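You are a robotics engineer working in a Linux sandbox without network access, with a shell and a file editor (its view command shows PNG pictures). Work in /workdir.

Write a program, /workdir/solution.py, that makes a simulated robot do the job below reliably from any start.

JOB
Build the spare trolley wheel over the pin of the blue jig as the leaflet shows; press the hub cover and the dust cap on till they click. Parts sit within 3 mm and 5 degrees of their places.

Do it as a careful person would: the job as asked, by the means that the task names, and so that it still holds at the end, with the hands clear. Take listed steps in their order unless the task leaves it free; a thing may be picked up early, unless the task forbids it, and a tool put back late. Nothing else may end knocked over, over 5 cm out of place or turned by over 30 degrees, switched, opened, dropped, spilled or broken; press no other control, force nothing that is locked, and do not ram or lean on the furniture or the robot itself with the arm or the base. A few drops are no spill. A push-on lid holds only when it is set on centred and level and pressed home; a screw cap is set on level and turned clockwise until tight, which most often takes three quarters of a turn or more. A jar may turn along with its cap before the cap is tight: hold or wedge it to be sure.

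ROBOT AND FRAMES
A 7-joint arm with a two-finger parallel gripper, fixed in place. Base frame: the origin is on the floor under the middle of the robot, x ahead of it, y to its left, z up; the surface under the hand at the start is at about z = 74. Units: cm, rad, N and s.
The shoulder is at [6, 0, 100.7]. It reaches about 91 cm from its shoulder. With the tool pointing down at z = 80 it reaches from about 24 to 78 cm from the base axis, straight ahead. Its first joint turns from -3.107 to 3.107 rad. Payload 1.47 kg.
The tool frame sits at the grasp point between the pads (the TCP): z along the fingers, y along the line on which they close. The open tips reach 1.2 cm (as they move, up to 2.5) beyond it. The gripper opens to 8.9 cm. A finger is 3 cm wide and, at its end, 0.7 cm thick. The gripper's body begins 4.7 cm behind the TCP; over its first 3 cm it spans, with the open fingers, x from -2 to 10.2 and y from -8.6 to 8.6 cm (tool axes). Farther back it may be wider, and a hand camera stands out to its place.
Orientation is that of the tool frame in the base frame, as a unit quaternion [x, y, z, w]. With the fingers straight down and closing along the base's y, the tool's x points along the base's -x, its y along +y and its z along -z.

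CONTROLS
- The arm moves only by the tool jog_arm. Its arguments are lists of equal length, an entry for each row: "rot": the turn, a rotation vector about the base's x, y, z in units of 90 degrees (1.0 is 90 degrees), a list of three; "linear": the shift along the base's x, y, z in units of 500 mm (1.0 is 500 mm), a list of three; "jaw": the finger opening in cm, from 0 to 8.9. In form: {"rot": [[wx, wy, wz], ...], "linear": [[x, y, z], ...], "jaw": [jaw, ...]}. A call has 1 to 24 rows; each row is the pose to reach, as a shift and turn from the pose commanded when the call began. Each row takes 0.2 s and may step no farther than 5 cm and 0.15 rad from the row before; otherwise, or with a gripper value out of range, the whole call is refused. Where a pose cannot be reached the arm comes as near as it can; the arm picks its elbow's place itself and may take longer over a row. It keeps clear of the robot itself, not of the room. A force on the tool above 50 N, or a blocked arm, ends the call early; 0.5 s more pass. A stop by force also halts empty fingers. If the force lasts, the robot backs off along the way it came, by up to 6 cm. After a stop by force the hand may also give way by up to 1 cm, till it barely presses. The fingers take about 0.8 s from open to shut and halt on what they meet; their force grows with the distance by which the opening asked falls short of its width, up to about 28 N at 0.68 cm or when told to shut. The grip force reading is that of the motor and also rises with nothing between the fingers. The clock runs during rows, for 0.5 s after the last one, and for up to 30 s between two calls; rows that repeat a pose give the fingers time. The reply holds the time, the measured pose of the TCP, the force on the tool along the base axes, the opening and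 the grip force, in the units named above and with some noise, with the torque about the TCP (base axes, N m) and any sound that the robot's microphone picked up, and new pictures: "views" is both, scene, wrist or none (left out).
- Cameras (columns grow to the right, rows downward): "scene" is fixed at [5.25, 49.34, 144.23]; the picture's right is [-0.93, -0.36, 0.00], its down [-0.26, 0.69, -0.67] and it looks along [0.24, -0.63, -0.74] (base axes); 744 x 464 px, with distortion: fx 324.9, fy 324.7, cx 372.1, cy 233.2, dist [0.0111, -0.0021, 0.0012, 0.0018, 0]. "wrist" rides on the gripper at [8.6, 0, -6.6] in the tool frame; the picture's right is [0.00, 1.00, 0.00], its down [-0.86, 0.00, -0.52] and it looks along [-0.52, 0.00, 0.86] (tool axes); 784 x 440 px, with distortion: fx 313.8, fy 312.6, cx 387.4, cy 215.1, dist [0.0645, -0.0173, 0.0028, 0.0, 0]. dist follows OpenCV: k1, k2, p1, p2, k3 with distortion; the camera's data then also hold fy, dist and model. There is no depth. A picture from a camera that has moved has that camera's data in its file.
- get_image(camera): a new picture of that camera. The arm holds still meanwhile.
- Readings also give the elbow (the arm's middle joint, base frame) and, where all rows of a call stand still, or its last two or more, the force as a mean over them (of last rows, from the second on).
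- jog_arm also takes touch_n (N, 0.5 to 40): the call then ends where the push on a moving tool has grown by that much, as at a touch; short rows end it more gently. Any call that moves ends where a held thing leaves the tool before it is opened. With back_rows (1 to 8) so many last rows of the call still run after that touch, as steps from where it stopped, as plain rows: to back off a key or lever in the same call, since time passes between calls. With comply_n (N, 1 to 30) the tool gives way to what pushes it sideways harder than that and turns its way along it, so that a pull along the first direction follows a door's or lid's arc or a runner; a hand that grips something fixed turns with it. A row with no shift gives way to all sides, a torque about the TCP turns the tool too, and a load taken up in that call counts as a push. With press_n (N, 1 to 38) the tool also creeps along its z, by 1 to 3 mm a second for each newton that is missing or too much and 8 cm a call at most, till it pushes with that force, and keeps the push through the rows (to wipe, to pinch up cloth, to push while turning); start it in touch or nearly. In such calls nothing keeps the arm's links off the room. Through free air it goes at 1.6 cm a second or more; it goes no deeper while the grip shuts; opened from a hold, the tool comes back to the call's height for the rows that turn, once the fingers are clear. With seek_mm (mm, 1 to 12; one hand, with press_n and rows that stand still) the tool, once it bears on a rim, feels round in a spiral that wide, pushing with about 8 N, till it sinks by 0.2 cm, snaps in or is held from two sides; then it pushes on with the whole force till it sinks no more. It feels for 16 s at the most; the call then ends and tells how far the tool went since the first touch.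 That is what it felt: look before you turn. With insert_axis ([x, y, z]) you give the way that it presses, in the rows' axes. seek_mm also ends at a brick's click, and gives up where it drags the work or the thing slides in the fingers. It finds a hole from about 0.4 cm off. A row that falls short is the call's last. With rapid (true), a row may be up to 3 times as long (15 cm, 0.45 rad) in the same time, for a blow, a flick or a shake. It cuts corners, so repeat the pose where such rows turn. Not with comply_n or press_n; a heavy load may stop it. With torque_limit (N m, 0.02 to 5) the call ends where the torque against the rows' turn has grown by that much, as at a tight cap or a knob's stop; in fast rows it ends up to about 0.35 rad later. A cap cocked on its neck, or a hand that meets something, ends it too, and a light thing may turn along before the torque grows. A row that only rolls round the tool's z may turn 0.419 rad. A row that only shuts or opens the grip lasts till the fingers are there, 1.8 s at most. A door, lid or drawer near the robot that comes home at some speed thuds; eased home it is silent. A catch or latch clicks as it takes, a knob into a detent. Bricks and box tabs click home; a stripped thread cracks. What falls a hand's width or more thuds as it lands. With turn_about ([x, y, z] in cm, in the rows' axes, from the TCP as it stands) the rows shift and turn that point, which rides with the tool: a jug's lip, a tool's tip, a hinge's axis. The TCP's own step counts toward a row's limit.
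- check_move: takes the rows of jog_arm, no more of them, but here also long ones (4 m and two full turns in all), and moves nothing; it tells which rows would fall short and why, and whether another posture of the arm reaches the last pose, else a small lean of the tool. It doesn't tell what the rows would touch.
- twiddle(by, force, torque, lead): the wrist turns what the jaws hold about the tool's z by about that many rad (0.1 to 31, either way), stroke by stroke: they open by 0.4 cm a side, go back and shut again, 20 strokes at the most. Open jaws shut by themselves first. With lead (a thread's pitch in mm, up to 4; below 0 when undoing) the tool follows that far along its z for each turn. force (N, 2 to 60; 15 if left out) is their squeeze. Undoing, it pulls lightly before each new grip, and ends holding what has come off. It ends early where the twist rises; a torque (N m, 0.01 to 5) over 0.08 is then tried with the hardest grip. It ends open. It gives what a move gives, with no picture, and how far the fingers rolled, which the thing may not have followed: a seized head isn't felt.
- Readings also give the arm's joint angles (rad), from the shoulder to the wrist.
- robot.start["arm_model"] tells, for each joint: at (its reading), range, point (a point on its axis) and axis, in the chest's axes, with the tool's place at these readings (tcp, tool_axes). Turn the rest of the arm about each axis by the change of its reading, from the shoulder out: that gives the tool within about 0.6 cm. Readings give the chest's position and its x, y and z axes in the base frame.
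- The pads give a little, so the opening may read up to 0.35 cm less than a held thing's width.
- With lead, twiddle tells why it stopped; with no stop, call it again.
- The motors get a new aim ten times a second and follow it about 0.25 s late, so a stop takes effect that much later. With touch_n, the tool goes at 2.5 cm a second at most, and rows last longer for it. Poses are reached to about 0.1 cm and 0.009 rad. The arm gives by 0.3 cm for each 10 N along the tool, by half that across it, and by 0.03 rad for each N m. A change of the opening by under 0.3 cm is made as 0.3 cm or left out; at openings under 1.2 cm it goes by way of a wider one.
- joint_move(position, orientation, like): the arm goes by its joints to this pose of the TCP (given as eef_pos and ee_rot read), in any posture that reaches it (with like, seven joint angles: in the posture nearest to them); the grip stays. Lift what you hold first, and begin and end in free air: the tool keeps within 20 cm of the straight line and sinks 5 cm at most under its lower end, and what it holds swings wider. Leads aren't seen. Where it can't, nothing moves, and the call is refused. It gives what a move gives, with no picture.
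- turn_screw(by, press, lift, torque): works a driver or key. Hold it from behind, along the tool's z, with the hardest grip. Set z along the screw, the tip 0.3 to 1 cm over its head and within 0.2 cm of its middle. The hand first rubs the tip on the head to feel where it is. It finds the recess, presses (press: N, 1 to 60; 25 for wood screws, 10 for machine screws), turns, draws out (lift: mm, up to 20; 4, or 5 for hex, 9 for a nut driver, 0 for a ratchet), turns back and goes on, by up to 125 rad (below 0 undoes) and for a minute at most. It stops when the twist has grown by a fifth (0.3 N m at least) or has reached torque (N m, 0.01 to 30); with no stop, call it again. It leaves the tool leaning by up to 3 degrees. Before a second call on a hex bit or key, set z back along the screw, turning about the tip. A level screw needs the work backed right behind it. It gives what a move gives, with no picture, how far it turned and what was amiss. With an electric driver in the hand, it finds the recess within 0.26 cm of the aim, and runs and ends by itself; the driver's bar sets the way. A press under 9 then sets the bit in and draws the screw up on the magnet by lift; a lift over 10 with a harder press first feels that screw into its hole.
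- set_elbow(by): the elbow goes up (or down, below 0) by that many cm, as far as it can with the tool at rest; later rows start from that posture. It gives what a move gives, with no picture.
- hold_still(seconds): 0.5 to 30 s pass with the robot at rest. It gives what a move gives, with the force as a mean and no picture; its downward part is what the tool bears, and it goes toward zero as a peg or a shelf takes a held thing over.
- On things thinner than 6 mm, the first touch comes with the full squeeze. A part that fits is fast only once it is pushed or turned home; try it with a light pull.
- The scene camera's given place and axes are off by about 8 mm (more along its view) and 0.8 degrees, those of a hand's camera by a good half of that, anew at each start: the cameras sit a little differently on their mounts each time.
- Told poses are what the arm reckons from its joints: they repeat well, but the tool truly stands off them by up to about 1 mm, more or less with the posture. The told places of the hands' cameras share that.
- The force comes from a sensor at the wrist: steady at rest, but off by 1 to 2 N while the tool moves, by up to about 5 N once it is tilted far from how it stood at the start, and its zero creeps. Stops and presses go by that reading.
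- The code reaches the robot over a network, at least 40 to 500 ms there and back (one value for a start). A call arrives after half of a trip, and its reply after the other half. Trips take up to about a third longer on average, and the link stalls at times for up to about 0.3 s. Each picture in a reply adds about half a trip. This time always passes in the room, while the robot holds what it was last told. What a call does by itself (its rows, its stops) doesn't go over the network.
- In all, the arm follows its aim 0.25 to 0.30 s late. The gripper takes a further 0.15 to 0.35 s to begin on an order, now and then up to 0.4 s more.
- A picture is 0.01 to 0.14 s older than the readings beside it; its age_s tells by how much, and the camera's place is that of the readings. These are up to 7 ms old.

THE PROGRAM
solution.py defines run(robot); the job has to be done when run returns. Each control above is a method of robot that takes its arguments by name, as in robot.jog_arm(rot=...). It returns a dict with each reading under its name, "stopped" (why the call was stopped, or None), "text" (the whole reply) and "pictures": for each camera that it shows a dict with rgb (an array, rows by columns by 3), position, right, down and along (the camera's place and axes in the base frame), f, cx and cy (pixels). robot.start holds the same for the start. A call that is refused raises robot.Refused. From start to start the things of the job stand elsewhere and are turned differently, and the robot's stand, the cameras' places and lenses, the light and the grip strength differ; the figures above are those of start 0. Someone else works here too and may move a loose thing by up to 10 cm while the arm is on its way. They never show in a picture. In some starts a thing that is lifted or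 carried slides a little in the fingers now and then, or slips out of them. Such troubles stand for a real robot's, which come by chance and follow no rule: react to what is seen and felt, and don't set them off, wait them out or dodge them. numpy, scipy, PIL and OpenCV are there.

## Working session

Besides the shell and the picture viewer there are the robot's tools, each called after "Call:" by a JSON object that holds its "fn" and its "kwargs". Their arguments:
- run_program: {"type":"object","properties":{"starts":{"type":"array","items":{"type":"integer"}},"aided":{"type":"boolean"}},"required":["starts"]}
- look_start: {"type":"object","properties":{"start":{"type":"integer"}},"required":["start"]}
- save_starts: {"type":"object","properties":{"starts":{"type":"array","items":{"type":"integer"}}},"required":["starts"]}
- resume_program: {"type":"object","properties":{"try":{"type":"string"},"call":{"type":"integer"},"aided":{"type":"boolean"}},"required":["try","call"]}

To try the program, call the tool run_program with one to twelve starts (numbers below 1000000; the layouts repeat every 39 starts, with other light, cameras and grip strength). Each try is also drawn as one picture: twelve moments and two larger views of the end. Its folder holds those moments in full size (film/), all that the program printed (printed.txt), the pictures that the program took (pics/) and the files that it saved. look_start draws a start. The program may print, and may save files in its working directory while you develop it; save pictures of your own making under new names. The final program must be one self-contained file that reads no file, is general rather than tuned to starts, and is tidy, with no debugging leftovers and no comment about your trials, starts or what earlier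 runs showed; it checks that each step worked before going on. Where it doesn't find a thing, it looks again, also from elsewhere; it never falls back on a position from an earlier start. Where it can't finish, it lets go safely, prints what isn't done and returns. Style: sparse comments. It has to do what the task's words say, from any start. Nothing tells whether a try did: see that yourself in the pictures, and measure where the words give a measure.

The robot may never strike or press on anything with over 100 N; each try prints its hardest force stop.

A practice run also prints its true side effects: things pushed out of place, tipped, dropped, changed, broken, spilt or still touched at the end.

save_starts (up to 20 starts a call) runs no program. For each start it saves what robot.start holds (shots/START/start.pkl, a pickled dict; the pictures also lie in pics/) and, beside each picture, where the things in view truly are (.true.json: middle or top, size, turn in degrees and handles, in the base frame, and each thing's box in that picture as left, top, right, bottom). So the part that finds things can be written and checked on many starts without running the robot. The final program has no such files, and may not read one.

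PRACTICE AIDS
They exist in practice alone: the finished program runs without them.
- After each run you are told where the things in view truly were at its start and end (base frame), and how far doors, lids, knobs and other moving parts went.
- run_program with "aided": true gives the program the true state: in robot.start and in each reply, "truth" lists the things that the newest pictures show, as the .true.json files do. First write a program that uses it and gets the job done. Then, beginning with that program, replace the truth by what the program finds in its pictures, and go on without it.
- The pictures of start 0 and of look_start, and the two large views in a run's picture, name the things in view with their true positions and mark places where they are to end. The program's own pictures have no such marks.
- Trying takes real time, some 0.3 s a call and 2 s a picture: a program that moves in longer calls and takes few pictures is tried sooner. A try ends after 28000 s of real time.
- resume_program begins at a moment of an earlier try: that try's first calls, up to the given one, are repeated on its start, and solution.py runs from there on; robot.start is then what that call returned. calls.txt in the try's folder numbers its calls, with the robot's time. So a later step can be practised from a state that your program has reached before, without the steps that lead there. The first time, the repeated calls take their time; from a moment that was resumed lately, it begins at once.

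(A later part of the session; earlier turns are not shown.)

```bash
cd /workdir && cat lg.sh; cat x5.py; ./lg.sh 022_start147 | cut -c1-220 | tail -120
```

```text
#!/bin/bash
# condensed log
grep -vE "^ +[0-9]+ [0-9.]+ \[.*w [0-9.]+$|^  picture|force on the tool changed" runs/$1/log.txt | sed 's/; the commanded pose.*//; s/ax \[-\?0\. \+-\?0\.\] //g; s/  */ /g' | cut -c1-260

del STEPS[3:]
_sight = Job.sight
DROPPED = set()
def sight(self):
    arm, kind = self.arm, self.held.kind
    if kind in TUBES and kind not in DROPPED:
        DROPPED.add(kind)
        rng = np.random.default_rng(int(abs(arm.correction[0]) * 1e6) + len(DROPPED))
        way = unit((self.pin - arm.place) * [1, 1, 0])
        arm.go(arm.place + UP * rng.uniform(1.5, 4) + way * 0.1, turn(arm.axes[:, 1] * rng.choice([-1, 1]) * rng.uniform(.1, .25)) @ arm.axes)
        arm.jaw = arm.width + 1.0
        arm.go(arm.place + UP * 3 + way * rng.uniform(0, 2), step=1)
        arm.grip(0)
        return False
    return _sight(self)
Job.sight = sight
jig jig [60.22 11.28 74. ] m 0.43
cal [-0.34 0.16 0.17 0.69 1.46 0.15] jig [60.42 11.12 74. ] m 1.00
loose cap [ 63. -14.] 0.89; dish [74. 32.] 0.80; tyre [53. 24.] 0.80; spacer [76. 21.] 0.78; bearing [67. 22.] 0.76; bearing [68. 1.] 0.69; cover [52. 0.] 0.60; sleeve [76. 2.] 0.50; spacer [74. 51.] 0.33; bearing [74. 4
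STEP sleeve 0
close 0.38 sleeve [75.87 2.28 75.2 ] m 0.66
hover sleeve [75.91 2.23 75.19] m 0.43 lean 0.15 ('TRUE', ([75.9, 2.1, 77.7], 0, -91.0))
NOTE SLIP [73.29 3.29 83.47]
STEP sleeve 1
close 0.38 sleeve [74.88 2.6 75.2 ] m 0.32
loose cap [ 63. -14.] 0.89; dish [74. 32.] 0.80; tyre [53. 24.] 0.80; spacer [76. 21.] 0.78; bearing [67. 22.] 0.76; bearing [68. 1.] 0.69; cover [52. 0.] 0.60; spacer [74. 51.] 0.33; bearing [74. 41.] 0.28; spacer [72. 
close 0.37 sleeve [74.65 2.62 75.2 ] ax [ 0. -0.] m 0.58
hover sleeve [74.64 2.58 75.19] ax [ 0. -0.] m 0.57 lean 0.10 ('TRUE', ([74.7, 2.4, 77.7], 0, -98.0))
sight sleeve [58.85 10.75 82.99] ax [-0.2 0.1] m 0.00 | sleeve [58.75 10.73 82.87] ax [0.2 0.5] m 0.61 [58.76 10.76 85.41] ('TRUE', ([58.9, 10.7, 85.5], 1, -134.0))
lowered to -0.04
inspect sleeve [60.4 11.13 75.18] ax [0.3 0.2] m 0.72 level -0.02 ('TRUE', ([60.5, 11.1, 77.7], 0, -134.0))
STEP bearing 0
close 0.63 bearing [66.76 21.53 74. ] m 0.52
close 0.55 bearing [67.67 1.47 74. ] ax [ 0. -0.] m 0.59
close 0.37 bearing [76.1 20.4 74. ] m 0.16
hover bearing [66.76 21.51 73.99] m 0.62 lean 0.00 ('TRUE', ([66.8, 21.4, 74.5], 0, -3.0))
sight bearing [57.94 10.57 82.93] ax [0.2 0.2] m 0.00 | bearing [57.92 10.6 82.91] ax [-0.2 0.1] m 0.65 [57.92 10.6 83.41] ('TRUE', ([58.0, 10.5, 83.4], 0, -10.0))
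lowered to 4.92
inspect bearing [60.41 11.13 80.1 ] ax [0.1 0.2] m 0.60 level 4.9 ('TRUE', ([60.5, 11.0, 80.6], 0, -10.0))
pressed True 0.02 [-0.39 -0.4 4.67]
inspect bearing [60.42 11.09 75.29] ax [-0.2 0.4] m 0.51 level 0.09 ('TRUE', ([60.5, 11.0, 75.9], 0, 12.0))
STEP spacer 0
close 0.45 spacer [75.95 20.69 74. ] m 0.67
hover spacer [75.94 20.69 74. ] m 0.59 lean 0.25 ('TRUE', ([76.0, 20.6, 75.3], 0, -5.0))
NOTE SLIP [74.43 19.97 81.71]
STEP spacer 1
close 0.35 spacer [72.67 19.76 74. ] m 0.31
close 0.27 spacer [82.72 -1.05 74. ] m 0.21
close 0.31 spacer [71.55 19.44 74.9 ] ax [55.1 15.6] m 0.56
hover spacer [71.49 19.4 74.9 ] ax [55. 16.1] m 0.66 lean -0.15 ('TRUE', ([72.9, 19.7, 74.9], 90, -74.0))
 138 287.8 [56.48 10.23 84.11] F [-1.3 -2. 0.2] w 1.76 the forearm leant on something, up to 13 N
sight spacer [58.51 10.63 83.1 ] ax [-0.1 0.1] m 0.00 | spacer [58.57 10.66 83.11] ax [-1.8 -0.2] m 0.74 [58.53 10.66 84.39] ('TRUE', ([58.7, 10.6, 84.5], 1, 176.0))
 140 290.1 [58.32 10.65 84.18] F [-1.5 -2.3 0.1] w 1.76 the forearm leant on something, up to 15 N
lowered to 4.91
 148 307.1 [58.29 10.7 79.03] F [-2.52 -3.04 -0.19] w 1.72 the forearm leant on something, up to 32 N hardest press of base, trunk or arm so far: 32 N
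 149 308.8 [58.29 10.72 79.17] F [-2.03 -3.85 -0.57] w 1.72 the forearm leant on something, up to 57 N hardest press of base, trunk or arm so far: 56 N stopped in row 4: the arm was blocked (forearm on something outside)
 150 310.7 [58.3 10.7 79.01] F [-3.4 -4.67 0.43] w 1.72 the forearm leant on something, up to 19 N hardest press of base, trunk or arm so far: 56 N
 151 312.5 [58.27 10.74 79.12] F [-2.86 -4.67 -0.39] w 1.72 the forearm leant on something, up to 45 N hardest press of base, trunk or arm so far: 56 N
 152 314.1 [58.29 10.73 79.18] F [-2.1 -4.7 -0.5] w 1.72 the forearm leant on something, up to 57 N hardest press of base, trunk or arm so far: 56 N stopped in row 3: the arm was blocked (forearm on something outside)
 153 316.1 [58.3 10.66 78.86] F [-5.12 -2.95 1.29] w 1.72 the forearm leant on something, up to 14 N hardest press of base, trunk or arm so far: 56 N
 154 317.9 [58.29 10.7 78.93] F [-2.64 -3.16 -0.1 ] w 1.72 the forearm leant on something, up to 32 N hardest press of base, trunk or arm so far: 56 N
 155 319.7 [58.28 10.71 79.09] F [-2.04 -5.12 -0.36] w 1.72 the forearm leant on something, up to 59 N hardest press of base, trunk or arm so far: 58 N stopped in row 4: the arm was blocked (forearm on something outside)
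 156 321.6 [58.29 10.7 79.1 ] F [-2.48 -4.08 -0.13] w 1.72 the forearm leant on something, up to 34 N hardest press of base, trunk or arm so far: 58 N
 157 323.5 [58.28 10.73 79.23] F [-2.22 -5.79 -0.59] w 1.72 the forearm leant on something, up to 59 N hardest press of base, trunk or arm so far: 59 N stopped in row 4: the arm was blocked (forearm on something outside)
 158 325.5 [58.3 10.71 79.15] F [-3.6 -4.41 3.32] w 1.72 the forearm leant on something, up to 17 N hardest press of base, trunk or arm so far: 59 N
 159 327.3 [58.3 10.72 79.18] F [-2.22 -3.26 -0.37] w 1.72 the forearm leant on something, up to 40 N hardest press of base, trunk or arm so far: 59 N
 160 328.9 [58.29 10.72 79.22] F [-2.3 -4.4 -1.1] w 1.72 the forearm leant on something, up to 57 N hardest press of base, trunk or arm so far: 59 N stopped in row 3: the arm was blocked (forearm on something outside)
 161 330.7 [58.31 10.69 79.16] F [-5.91 -2.63 5.02] w 1.72 the forearm leant on something, up to 16 N hardest press of base, trunk or arm so far: 59 N
 162 332.1 [58.3 10.69 79.16] F [-1.5 -2. 0.3] w 1.72 the forearm leant on something, up to 27 N hardest press of base, trunk or arm so far: 59 N stopped in row 2: the arm was blocked
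 163 334.1 [58.28 10.82 78.92] F [-3.49 -2.03 1. ] w 1.72 the forearm leant on something, up to 8 N hardest press of base, trunk or arm so far: 59 N
 164 335.9 [58.25 10.9 79.1 ] F [-1.68 -2.65 0.32] w 1.72 the forearm leant on something, up to 38 N hardest press of base, trunk or arm so far: 59 N
 165 337.5 [58.27 10.91 79.19] F [-2.6 -4.1 -0.8] w 1.72 the forearm leant on something, up to 58 N hardest press of base, trunk or arm so far: 59 N stopped in row 3: the arm was blocked (forearm on something outside)
 166 339.4 [58.29 10.88 79.16] F [-5.86 -2.59 6.32] w 1.72 the forearm leant on something, up to 15 N hardest press of base, trunk or arm so far: 59 N
 167 340.9 [58.27 10.91 79.16] F [-1.6 -2.1 0.1] w 1.72 the forearm leant on something, up to 16 N hardest press of base, trunk or arm so far: 59 N stopped in row 2: the arm was blocked (forearm on something outside)
 168 342.9 [58.28 10.96 78.84] F [-4.37 -0.73 1.58] w 1.72 the forearm leant on something, up to 10 N hardest press of base, trunk or arm so far: 59 N
 169 344.7 [58.26 11.04 78.9 ] F [-1.38 -2.05 0.6 ] w 1.72 the forearm leant on something, up to 28 N hardest press of base, trunk or arm so far: 59 N
 170 346.4 [58.26 11.09 79.05] F [-3.3 -3.3 -0.7] w 1.76 the forearm leant on something, up to 51 N hardest press of base, trunk or arm so far: 59 N stopped in row 3: the arm was blocked (forearm on something outside)
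 171 348.4 [58.28 11.06 78.98] F [-4.84 -3.75 3.27] w 1.76 the forearm leant on something, up to 17 N hardest press of base, trunk or arm so far: 59 N
 172 350.3 [58.28 11.07 79. ] F [-3.8 -4.82 -1.35] w 1.76 the forearm leant on something, up to 38 N hardest press of base, trunk or arm so far: 59 N
 173 351.9 [58.28 11.08 79.03] F [-2.9 -3.7 -1.1] w 1.76 the forearm leant on something, up to 55 N hardest press of base, trunk or arm so far: 59 N stopped in row 3: the arm was blocked (forearm on something outside)
 174 353.7 [58.28 11.09 79.09] F [-4.45 -6.11 -0.8 ] w 1.76 the forearm leant on something, up to 31 N hardest press of base, trunk or arm so far: 59 N
 175 355.4 [58.27 11.09 79.14] F [-3.33 -7.89 -2.17] w 1.76 the forearm leant on something, up to 59 N hardest press of base, trunk or arm so far: 59 N stopped in row 4: the arm was blocked (forearm on something outside)
 176 357.3 [58.26 11.11 79.14] F [-4.14 -6.27 -0.63] w 1.76 the forearm leant on something, up to 32 N hardest press of base, trunk or arm so far: 59 N
 177 359.1 [58.26 11.11 79.19] F [-3.23 -8.02 -1.97] w 1.76 the forearm leant on something, up to 59 N hardest press of base, trunk or arm so far: 59 N stopped in row 4: the arm was blocked (forearm on something outside)
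 178 361.0 [58.26 11.1 79.14] F [-4.87 -5.73 -0.83] w 1.76 the forearm leant on something, up to 24 N hardest press of base, trunk or arm so far: 59 N
 179 362.9 [58.26 11.11 79.17] F [-4.12 -7. -1.97] w 1.76 the forearm leant on something, up to 54 N hardest press of base, trunk or arm so far: 59 N
 180 364.2 [58.25 11.1 79.22] F [-2.4 -4.5 -0.9] w 1.76 the forearm leant on something, up to 59 N hardest press of base, trunk or arm so far: 59 N stopped in row 2: the arm was blocked (forearm on something outside)
 181 366.1 [58.28 11.07 79.12] F [-6.18 -4.11 1.59] w 1.72 the forearm leant on something, up to 16 N hardest press of base, trunk or arm so far: 59 N
 182 368.0 [58.27 11.08 79.15] F [-6.02 -5.12 -1.85] w 1.72 the forearm leant on something, up to 44 N hardest press of base, trunk or arm so far: 59 N
 183 369.6 [58.28 11.09 79.18] F [-3.5 -4.2 -1.1] w 1.72 the forearm leant on something, up to 57 N hardest press of base, trunk or arm so far: 59 N stopped in row 3: the arm was blocked (forearm on something outside)
 184 371.5 [58.27 11.1 79.22] F [-4.4 -6.19 -0.71] w 1.72 the forearm leant on something, up to 33 N hardest press of base, trunk or arm so far: 59 N
 185 373.3 [58.26 11.11 79.33] F [-2.87 -7.52 -1.82] w 1.72 the forearm leant on something, up to 59 N hardest press of base, trunk or arm so far: 59 N stopped in row 4: the arm was blocked (forearm on something outside)
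 186 375.2 [58.28 11.06 79.22] F [-4.77 -5.64 0.65] w 1.72 the forearm leant on something, up to 17 N hardest press of base, trunk or arm so far: 59 N
 187 377.0 [58.28 11.07 79.25] F [-5.43 -5.15 -1.29] w 1.72 the forearm leant on something, up to 37 N hardest press of base, trunk or arm so far: 59 N
 188 378.6 [58.29 11.09 79.28] F [-2.8 -4.1 -0.5] w 1.72 the forearm leant on something, up to 55 N hardest press of base, trunk or arm so far: 59 N stopped in row 3: the arm was blocked (forearm on something outside)
 189 380.5 [58.26 11.09 79.2 ] F [-4.86 -4.73 0.06] w 1.72 the forearm leant on something, up to 24 N hardest press of base, trunk or arm so far: 59 N
 190 382.4 [58.26 11.1 79.29] F [-3.44 -5.67 -1.07] w 1.72 the forearm leant on something, up to 52 N hardest press of base, trunk or arm so far: 59 N
 191 383.8 [58.26 11.1 79.34] F [-2.6 -3.7 -0.5] w 1.72 the forearm leant on something, up to 57 N hardest press of base, trunk or arm so far: 59 N stopped in row 2: the arm was blocked (forearm on something outside)
 192 385.6 [58.28 11.08 79.21] F [-5.22 -5.06 0.85] w 1.72 the forearm leant on something, up to 18 N hardest press of base, trunk or arm so far: 59 N
 193 387.5 [58.25 11.11 79.28] F [-4.26 -5.28 -1.22] w 1.72 the forearm leant on something, up to 47 N hardest press of base, trunk or arm so far: 59 N
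 194 389.1 [58.26 11.11 79.3 ] F [-2.6 -3.8 -0.3] w 1.72 the forearm leant on something, up to 57 N hardest press of base, trunk or arm so far: 59 N stopped in row 3: the arm was blocked (forearm on something outside)
 195 390.9 [58.25 11.11 79.33] F [-5.04 -5.52 -0.35] w 1.72 the forearm leant on something, up to 32 N hardest press of base, trunk or arm so far: 59 N
 196 392.6 [58.27 11.1 79.36] F [-3.9 -7.43 -1.81] w 1.72 the forearm leant on something, up to 57 N hardest press of base, trunk or arm so far: 59 N stopped in row 4: the arm was blocked (forearm on something outside)
 197 394.4 [58.27 11.06 79.19] F [-6.56 -4.93 0.2 ] w 1.72 the forearm leant on something, up to 15 N hardest press of base, trunk or arm so far: 59 N
 198 396.4 [58.27 11.07 79.22] F [-4.54 -7.03 -1.46] w 1.72 the forearm leant on something, up to 47 N hardest press of base, trunk or arm so far: 59 N
 199 397.8 [58.26 11.08 79.27] F [-2.8 -4.3 -0.4] w 1.72 the forearm leant on something, up to 57 N hardest press of base, trunk or arm so far: 59 N stopped in row 3: the arm was blocked (forearm on something outside)
 200 399.7 [58.26 11.09 79.31] F [-4.82 -6.15 -1. ] w 1.72 the forearm leant on something, up to 33 N hardest press of base, trunk or arm so far: 59 N
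 201 401.3 [58.28 11.1 79.35] F [-3.8 -7.33 -1.48] w 1.72 the forearm leant on something, up to 57 N hardest press of base, trunk or arm so far: 59 N stopped in row 4: the arm was blocked (forearm on something outside)
 202 403.2 [58.27 11.11 79.38] F [-4.77 -5.81 -0.64] w 1.72 the forearm leant on something, up to 32 N hardest press of base, trunk or arm so far: 59 N
 203 404.8 [58.26 11.1 79.4 ] F [-3.66 -7.45 -1.63] w 1.72 the forearm leant on something, up to 58 N hardest press of base, trunk or arm so far: 59 N stopped in row 4: the arm was blocked (forearm on something outside)
 204 406.7 [58.28 11.08 79.3 ] F [-5.29 -4.82 0.8 ] w 1.72 the forearm leant on something, up to 17 N hardest press of base, trunk or arm so far: 59 N
 205 408.6 [58.25 11.1 79.43] F [-3.08 -6.48 -1.52] w 1.72 the forearm leant on something, up to 54 N hardest press of base, trunk or arm so far: 59 N
 206 410.0 [58.25 11.1 79.48] F [-2.5 -4.2 -0.7] w 1.72 the forearm leant on something, up to 58 N hardest press of base, trunk or arm so far: 59 N stopped in row 2: the arm was blocked (forearm on something outside)
 207 411.8 [58.25 11.1 79.49] F [-3. -6.59 0.4 ] w 1.72 the forearm leant on something, up to 31 N hardest press of base, trunk or arm so far: 59 N
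 208 413.6 [58.25 11.09 79.54] F [-2.98 -7.93 -1.98] w 1.72 the forearm leant on something, up to 59 N hardest press of base, trunk or arm so far: 59 N stopped in row 4: the arm was blocked (forearm on something outside)
 209 415.4 [58.29 11.09 79.4 ] F [-4.82 -5.21 0.8 ] w 1.72 the forearm leant on something, up to 17 N hardest press of base, trunk or arm so far: 59 N
 210 417.3 [58.28 11.11 79.42] F [-5.8 -5.28 -1.09] w 1.72 the forearm leant on something, up to 44 N hardest press of base, trunk or arm so far: 59 N
 211 418.8 [58.28 11.11 79.44] F [-3. -4.1 -0.7] w 1.72 the forearm leant on something, up to 57 N hardest press of base, trunk or arm so far: 59 N stopped in row 3: the arm was blocked (forearm on something outside)
 212 420.7 [58.27 11.07 79.5 ] F [-4.66 -4.53 -0.1 ] w 1.72 the forearm leant on something, up to 34 N hardest press of base, trunk or arm so far: 59 N
 213 422.8 [58.25 11.07 79.6 ] F [-2.47 -6.48 -1.41] w 1.72 the forearm leant on something, up to 60 N hardest press of base, trunk or arm so far: 60 N stopped in row 4: the arm was blocked (forearm on something outside)
 214 424.6 [58.26 11.07 79.58] F [-4.22 -4.84 -0.95] w 1.72 the forearm leant on something, up to 33 N hardest press of base, trunk or arm so far: 60 N
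 215 426.6 [58.25 11.07 79.63] F [-4.17 -5.73 -1.65] w 1.72 the forearm leant on something, up to 58 N hardest press of base, trunk or arm so far: 60 N stopped in row 4: the arm was blocked (forearm on something outside)
 216 428.5 [58.28 11.05 79.5 ] F [-5.9 -5.1 1.23] w 1.72 the forearm leant on something, up to 16 N hardest press of base, trunk or arm so far: 60 N
 217 430.4 [58.28 11.06 79.51] F [-5.58 -5.19 -1.4 ] w 1.72 the forearm leant on something, up to 50 N hardest press of base, trunk or arm so far: 60 N
worked to 3.22
 218 433.0 [58.25 11.07 79.59] F [-1.66 -2.14 0.57] w 2.88 the forearm leant on something, up to 57 N hardest press of base, trunk or arm so far: 60 N
 219 435.0 [58.38 11.05 85.91] F [-1.7 -1.9 0.6] w 2.88 hardest press of base, trunk or arm so far: 60 N
 220 436.2 [58.39 11.02 86.84] F [-1.4 -1.9 0.5] w 2.88 hardest press of base, trunk or arm so far: 60 N
 221 439.1 [ 61.92 11.5 104.89] F [-0.1 -2.1 0.5] w 2.88 hardest press of base, trunk or arm so far: 60 N
 222 443.3 [ 61.81 11.4 105.01] F [-0.3 -1.7 0.4] w 2.88 hardest press of base, trunk or arm so far: 60 N
 224 446.5 [60.45 11.11 87.02] F [ 0. -0.9 0.2] w 8.84 hardest press of base, trunk or arm so far: 60 N
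inspect spacer [60.41 11.16 76.07] ax [0.5 0.4] m 0.47 level 0.87 ('TRUE', ([60.5, 11.1, 77.5], 0, 168.0))
 226 448.7 [60.39 11.1 86.98] F [ 0.29 -0.58 0.28] w 8.84 hardest press of base, trunk or arm so far: 60 N
 227 451.6 [60.39 11.12 99.04] F [ 0. -0.7 0.1] w 8.84 hardest press of base, trunk or arm so far: 60 N
```

```bash
cd /workdir && cat kin.py; cat src/y_dev.py; ls runs/022_start147; ls runs/022_start147/film; for s in 142 143 146 147 148 149; do echo == $s; ./lg.sh 022_start$s | grep -E "leant|hover|lowered|worked" | awk '!(/leant/ && n++>3)' | cut -c1-200; done
```

```text
import numpy as np, pickle
from scipy.spatial.transform import Rotation as R
def fk(m,q,chest=np.array([0,0,100.7]),links=False):
    Rm=np.eye(3); t=np.zeros(3); pts=[]
    for i in range(7):
        a=np.array(m['axis'][i]); a=a/np.linalg.norm(a); p=np.array(m['point'][i])
        pts.append(Rm@p+t+chest)
        Ri=R.from_rotvec(a*(q[i]-m['at'][i])).as_matrix()
        t=t+Rm@(p-Ri@p); Rm=Rm@Ri
    P=Rm@np.array(m['tcp'])+t+chest; O=Rm@np.array(m['tool_axes']).T
    return (P,O,pts) if links else (P,O)
if __name__=='__main__':
    np.set_printoptions(precision=3,suppress=True)
    for s in range(39):
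        d=pickle.load(open(f'shots/{s}/start.pkl','rb'))
        m=d['arm_model']
        print(s,d['chest position'],d['joint angles'],d['ee_rot'],m['point'][0], fk(m,np.zeros(7))[0])
    P,O,pts=fk(m,np.zeros(7),links=True); print(P,O,np.array(pts))
    import json
    for s in range(39):
        T={}
        for c in ('scene','wrist'):
            for t in json.load(open(f'shots/{s}/pics/000_{c}.true.json'))['things']:
                T[(t['name'],tuple(t['centre']))]=t
        print(s,[(k[0].split()[-1],round(np.hypot(k[1][0]-6,k[1][1]))) for k in T if k[0] in ['axle sleeve','ball bearing','spacer tube','hub dish','wheel tyre','hub cover','dust cap'] and np.hypot(k[1][0]-6,k[1][1])>69])


import pickle  #DEV
np.set_printoptions(precision=2, suppress=True, linewidth=200)  #DEV
LOG = open('log.txt', 'w')  #DEV
SHOTS = [0]  #DEV
def log(*a, **k): print(*a, **k, file=LOG, flush=True)  #DEV
def extra(r): return [l for l in r['text'].split('\n') if not l.startswith(('chest', 'elbow', 'joints allow', 'joint angles', 'ee_rot', 'time', 'eef', 'wrist', 'width', 'grip', 'mean', 'stops so'))]  #DEV
def keep(reply, arm):  #DEV
    d = dict(reply); d['state'] = {k: v for k, v in arm.reply.items() if k != 'pictures'}; d['cal'] = arm.correction; d['mount'] = arm.mount  #DEV
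    pickle.dump(d, open('v%03d.pkl' % SHOTS[0], 'wb')); log('  picture', SHOTS[0]); SHOTS[0] += 1; arm.truth = reply.get('truth')  #DEV
def show(b): return f'{b.kind} {b.base} ax {np.degrees(b.axis[:2]).round(1)} m {b.match:.2f}'  #DEV
def truth(arm, kind, near=None):  #DEV
    t = [(t['centre'], t['tilt'], t['yaw']) for t in arm.truth or [] if t['name'].endswith(kind) or t['name'].startswith(kind)]  #DEV
    return ('TRUE', *(sorted(t, key=lambda t: np.linalg.norm(t[0] - near.middle))[:1] if near else t)) if t else ''  #DEV
CALLS = [0]  #DEV
class Counted:  #DEV
    def __init__(s, r): s.r = r; s.start = r.start; s.Refused = r.Refused  #DEV
    def __getattr__(s, n):  #DEV
        def f(**k): CALLS[0] += 1; return getattr(s.r, n)(**k)  #DEV
        return f  #DEV
def checkpoint(job):  #DEV
    a = job.arm; P = lambda L: [(b.kind, b.base, b.axis, b.match) for b in L]  #DEV
    pickle.dump(dict(arm={k: v for k, v in a.__dict__.items() if k != 'robot'}, stack=P(job.stack), loose=P(job.loose)), open('state%03d.pkl' % CALLS[0], 'wb'))  #DEV
def revive(robot, path):  #DEV
    d = pickle.load(open(path, 'rb')); arm = Arm.__new__(Arm); arm.__dict__.update(d['arm']); arm.robot = Counted(robot); CALLS[0] = int(path[-7:-4])  #DEV
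    job = Job.__new__(Job); job.arm = arm; job.stack = [Body(*b) for b in d['stack']]; job.loose = [Body(*b) for b in d['loose']]; return job  #DEV
calls.txt
film
film.png
log.txt
pics
printed.txt
solution.py
state023.pkl
state036.pkl
state063.pkl
state110.pkl
state124.pkl
v000.pkl
v001.pkl
v002.pkl
v003.pkl
v004.pkl
v005.pkl
v006.pkl
v007.pkl
v008.pkl
v009.pkl
v010.pkl
v011.pkl
v012.pkl
v013.pkl
v014.pkl
v015.pkl
v016.pkl
v017.pkl
v018.pkl
v019.pkl
v020.pkl
v021.pkl
v022.pkl
v023.pkl
v024.pkl
v025.pkl
v026.pkl
v027.pkl
v028.pkl
v029.pkl
v030.pkl
v031.pkl
00_0s.png
01_28s.png
02_48s.png
03_72s.png
04_112s.png
05_138s.png
06_170s.png
07_202s.png
08_252s.png
09_318s.png
10_373s.png
11_452s.png
== 142
hover sleeve [68.77 -5.25 75.18] ax [ 0. -0.] m 0.80 lean 0.00 ('TRUE', ([68.7, -5.3, 77.7], 0, -70.0))
== 143
hover sleeve [58.88 -2.93 75.18] ax [ 0. -0.] m 0.69 lean 0.00 ('TRUE', ([59.0, -3.1, 77.7], 0, -97.0))
hover sleeve [57.99 -2.09 75.18] ax [ 0. -0.] m 0.60 lean 0.00 ('TRUE', ([58.1, -2.2, 77.7], 0, -104.0))
lowered to -0.02
hover bearing [68.84 15.95 73.99] m 0.01 lean 0.05 ('TRUE', ([69.7, 22.5, 74.5], 0, 2.0))
hover bearing [69.52 22.6 73.99] ax [ 0. -0.] m 0.66 lean 0.15 ('TRUE', ([69.7, 22.5, 74.5], 0, 2.0))
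lowered to 4.89
hover spacer [63. 12.45 73.99] ax [ 0. -0.] m 0.67 lean 0.00 ('TRUE', ([63.1, 12.3, 75.3], 0, -137.0))
hover spacer [63.87 12.63 73.99] m 0.60 lean 0.00 ('TRUE', ([64.0, 12.5, 75.3], 0, -136.0))
lowered to 1.03
== 146
hover sleeve [63.1 10.28 75.2 ] m 0.69 lean 0.00 ('TRUE', ([63.0, 10.3, 77.7], 0, -76.0))
hover sleeve [62.07 13.37 74.58] ax [ 6.6 56.9] m 0.60 lean -0.35 ('TRUE', ([62.2, 15.8, 74.6], 90, 173.0))
lowered to 4.17
worked to 0.55
hover bearing [49.05 28.55 74. ] ax [ 0. -0.] m 0.73 lean 0.15 ('TRUE', ([49.0, 28.5, 74.5], 0, -87.0))
lowered to -0.03
hover spacer [61.26 4.46 74. ] m 0.62 lean 0.00 ('TRUE', ([61.2, 4.5, 75.3], 0, -118.0))
hover spacer [69.19 5.59 74.9 ] ax [57.1 5.1] m 0.02 lean -0.15 ('TRUE', ([74.5, 10.5, 74.9], 90, 47.0))
hover spacer [75.56 9.61 74.9 ] ax [-42.2 38.7] m 0.71 lean -0.45 ('TRUE', ([74.5, 10.5, 74.9], 90, 47.0))
lowered to 5.02
worked to 1.58
== 147
hover sleeve [75.91 2.23 75.19] m 0.43 lean 0.15 ('TRUE', ([75.9, 2.1, 77.7], 0, -91.0))
hover sleeve [74.64 2.58 75.19] ax [ 0. -0.] m 0.57 lean 0.10 ('TRUE', ([74.7, 2.4, 77.7], 0, -98.0))
lowered to -0.04
hover bearing [66.76 21.51 73.99] m 0.62 lean 0.00 ('TRUE', ([66.8, 21.4, 74.5], 0, -3.0))
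lowered to 4.92
hover spacer [75.94 20.69 74. ] m 0.59 lean 0.25 ('TRUE', ([76.0, 20.6, 75.3], 0, -5.0))
hover spacer [71.49 19.4 74.9 ] ax [55. 16.1] m 0.66 lean -0.15 ('TRUE', ([72.9, 19.7, 74.9], 90, -74.0))
 138 287.8 [56.48 10.23 84.11] F [-1.3 -2. 0.2] w 1.76 the forearm leant on something, up to 13 N
 140 290.1 [58.32 10.65 84.18] F [-1.5 -2.3 0.1] w 1.76 the forearm leant on something, up to 15 N
lowered to 4.91
 148 307.1 [58.29 10.7 79.03] F [-2.52 -3.04 -0.19] w 1.72 the forearm leant on something, up to 32 N hardest press of base, trunk or arm so far: 32 N
 149 308.8 [58.29 10.72 79.17] F [-2.03 -3.85 -0.57] w 1.72 the forearm leant on something, up to 57 N hardest press of base, trunk or arm so far: 56 N stopped in row 4: the arm was blocked (forearm o
worked to 3.22
== 148
hover sleeve [66.29 -6.81 75.18] ax [ 0. -0.] m 0.77 lean 0.00 ('TRUE', ([66.3, -6.9, 77.7], 0, -117.0))
hover sleeve [76.17 12.86 74.6 ] ax [-15.5 55.2] m 0.68 lean -0.25 ('TRUE', ([75.5, 15.3, 74.6], 90, -164.0))
hover sleeve [76.16 12.86 74.59] ax [-15.7 55.1] m 0.66 lean -0.25 ('TRUE', ([75.5, 15.3, 74.6], 90, -164.0))
 74 151.7 [53.09 5.71 79.99] F [-2.6 -1.7 0.7] w 1.16 the forearm leant on something, up to 57 N hardest press of base, trunk or arm so far: 56 N stopped in row 18: the arm was blocked (forearm on som
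lowered to 0.98
 75 152.8 [53.07 5.72 80.06] F [-1.56 -1.24 -0.54] w 1.16 the forearm leant on something, up to 10 N hardest press of base, trunk or arm so far: 56 N
 76 154.1 [53.06 5.73 80.07] F [-0.7 -1.4 -0.2] w 1.16 the forearm leant on something, up to 53 N hardest press of base, trunk or arm so far: 56 N stopped in row 4: the arm was blocked (forearm on som
 77 155.5 [53.07 5.72 80.14] F [ 0.5 -1.09 -0.22] w 1.16 the forearm leant on something, up to 55 N hardest press of base, trunk or arm so far: 56 N stopped in row 4: the arm was blocked (forearm on s
worked to 1.25
hover bearing [67.52 7.85 73.99] m 0.69 lean 0.00 ('TRUE', ([67.6, 7.8, 74.5], 0, 165.0))
lowered to 4.89
hover spacer [51.58 11.47 74. ] m 0.52 lean 0.05 ('TRUE', ([51.6, 11.4, 75.3], 0, 142.0))
hover spacer [76.64 7.98 74.89] ax [ 0.9 57.3] m 0.61 lean -0.45 ('TRUE', ([76.6, 9.3, 74.9], 90, -1.0))
hover spacer [76.59 7.96 74.89] ax [ 1.5 57.3] m 0.56 lean -0.45 ('TRUE', ([76.6, 9.3, 74.9], 90, -1.0))
hover spacer [76.62 7.94 74.89] ax [ 0.9 57.3] m 0.58 lean -0.45 ('TRUE', ([76.6, 9.3, 74.9], 90, -1.0))
== 149
hover sleeve [70.2 7.97 75.19] m 0.71 lean 0.00 ('TRUE', ([70.2, 8.0, 77.7], 0, -66.0))
hover sleeve [68.72 8.36 75.19] ax [ 0. -0.] m 0.65 lean 0.00 ('TRUE', ([68.7, 8.3, 77.7], 0, -73.0))
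lowered to 0.13
worked to 0.13
hover bearing [50.9 -2.79 74. ] ax [ 0. -0.] m 0.38 lean 0.00 ('TRUE', ([50.9, -2.8, 74.5], 0, -161.0))
lowered to 0.06
hover spacer [ 58.03 -11.66 74. ] m 0.50 lean 0.00 ('TRUE', ([58.0, -11.7, 75.3], 0, -174.0))
hover spacer [61.05 -9.35 74. ] m 0.48 lean 0.00 ('TRUE', ([61.1, -9.3, 75.3], 0, -169.0))
lowered to 1.02
```

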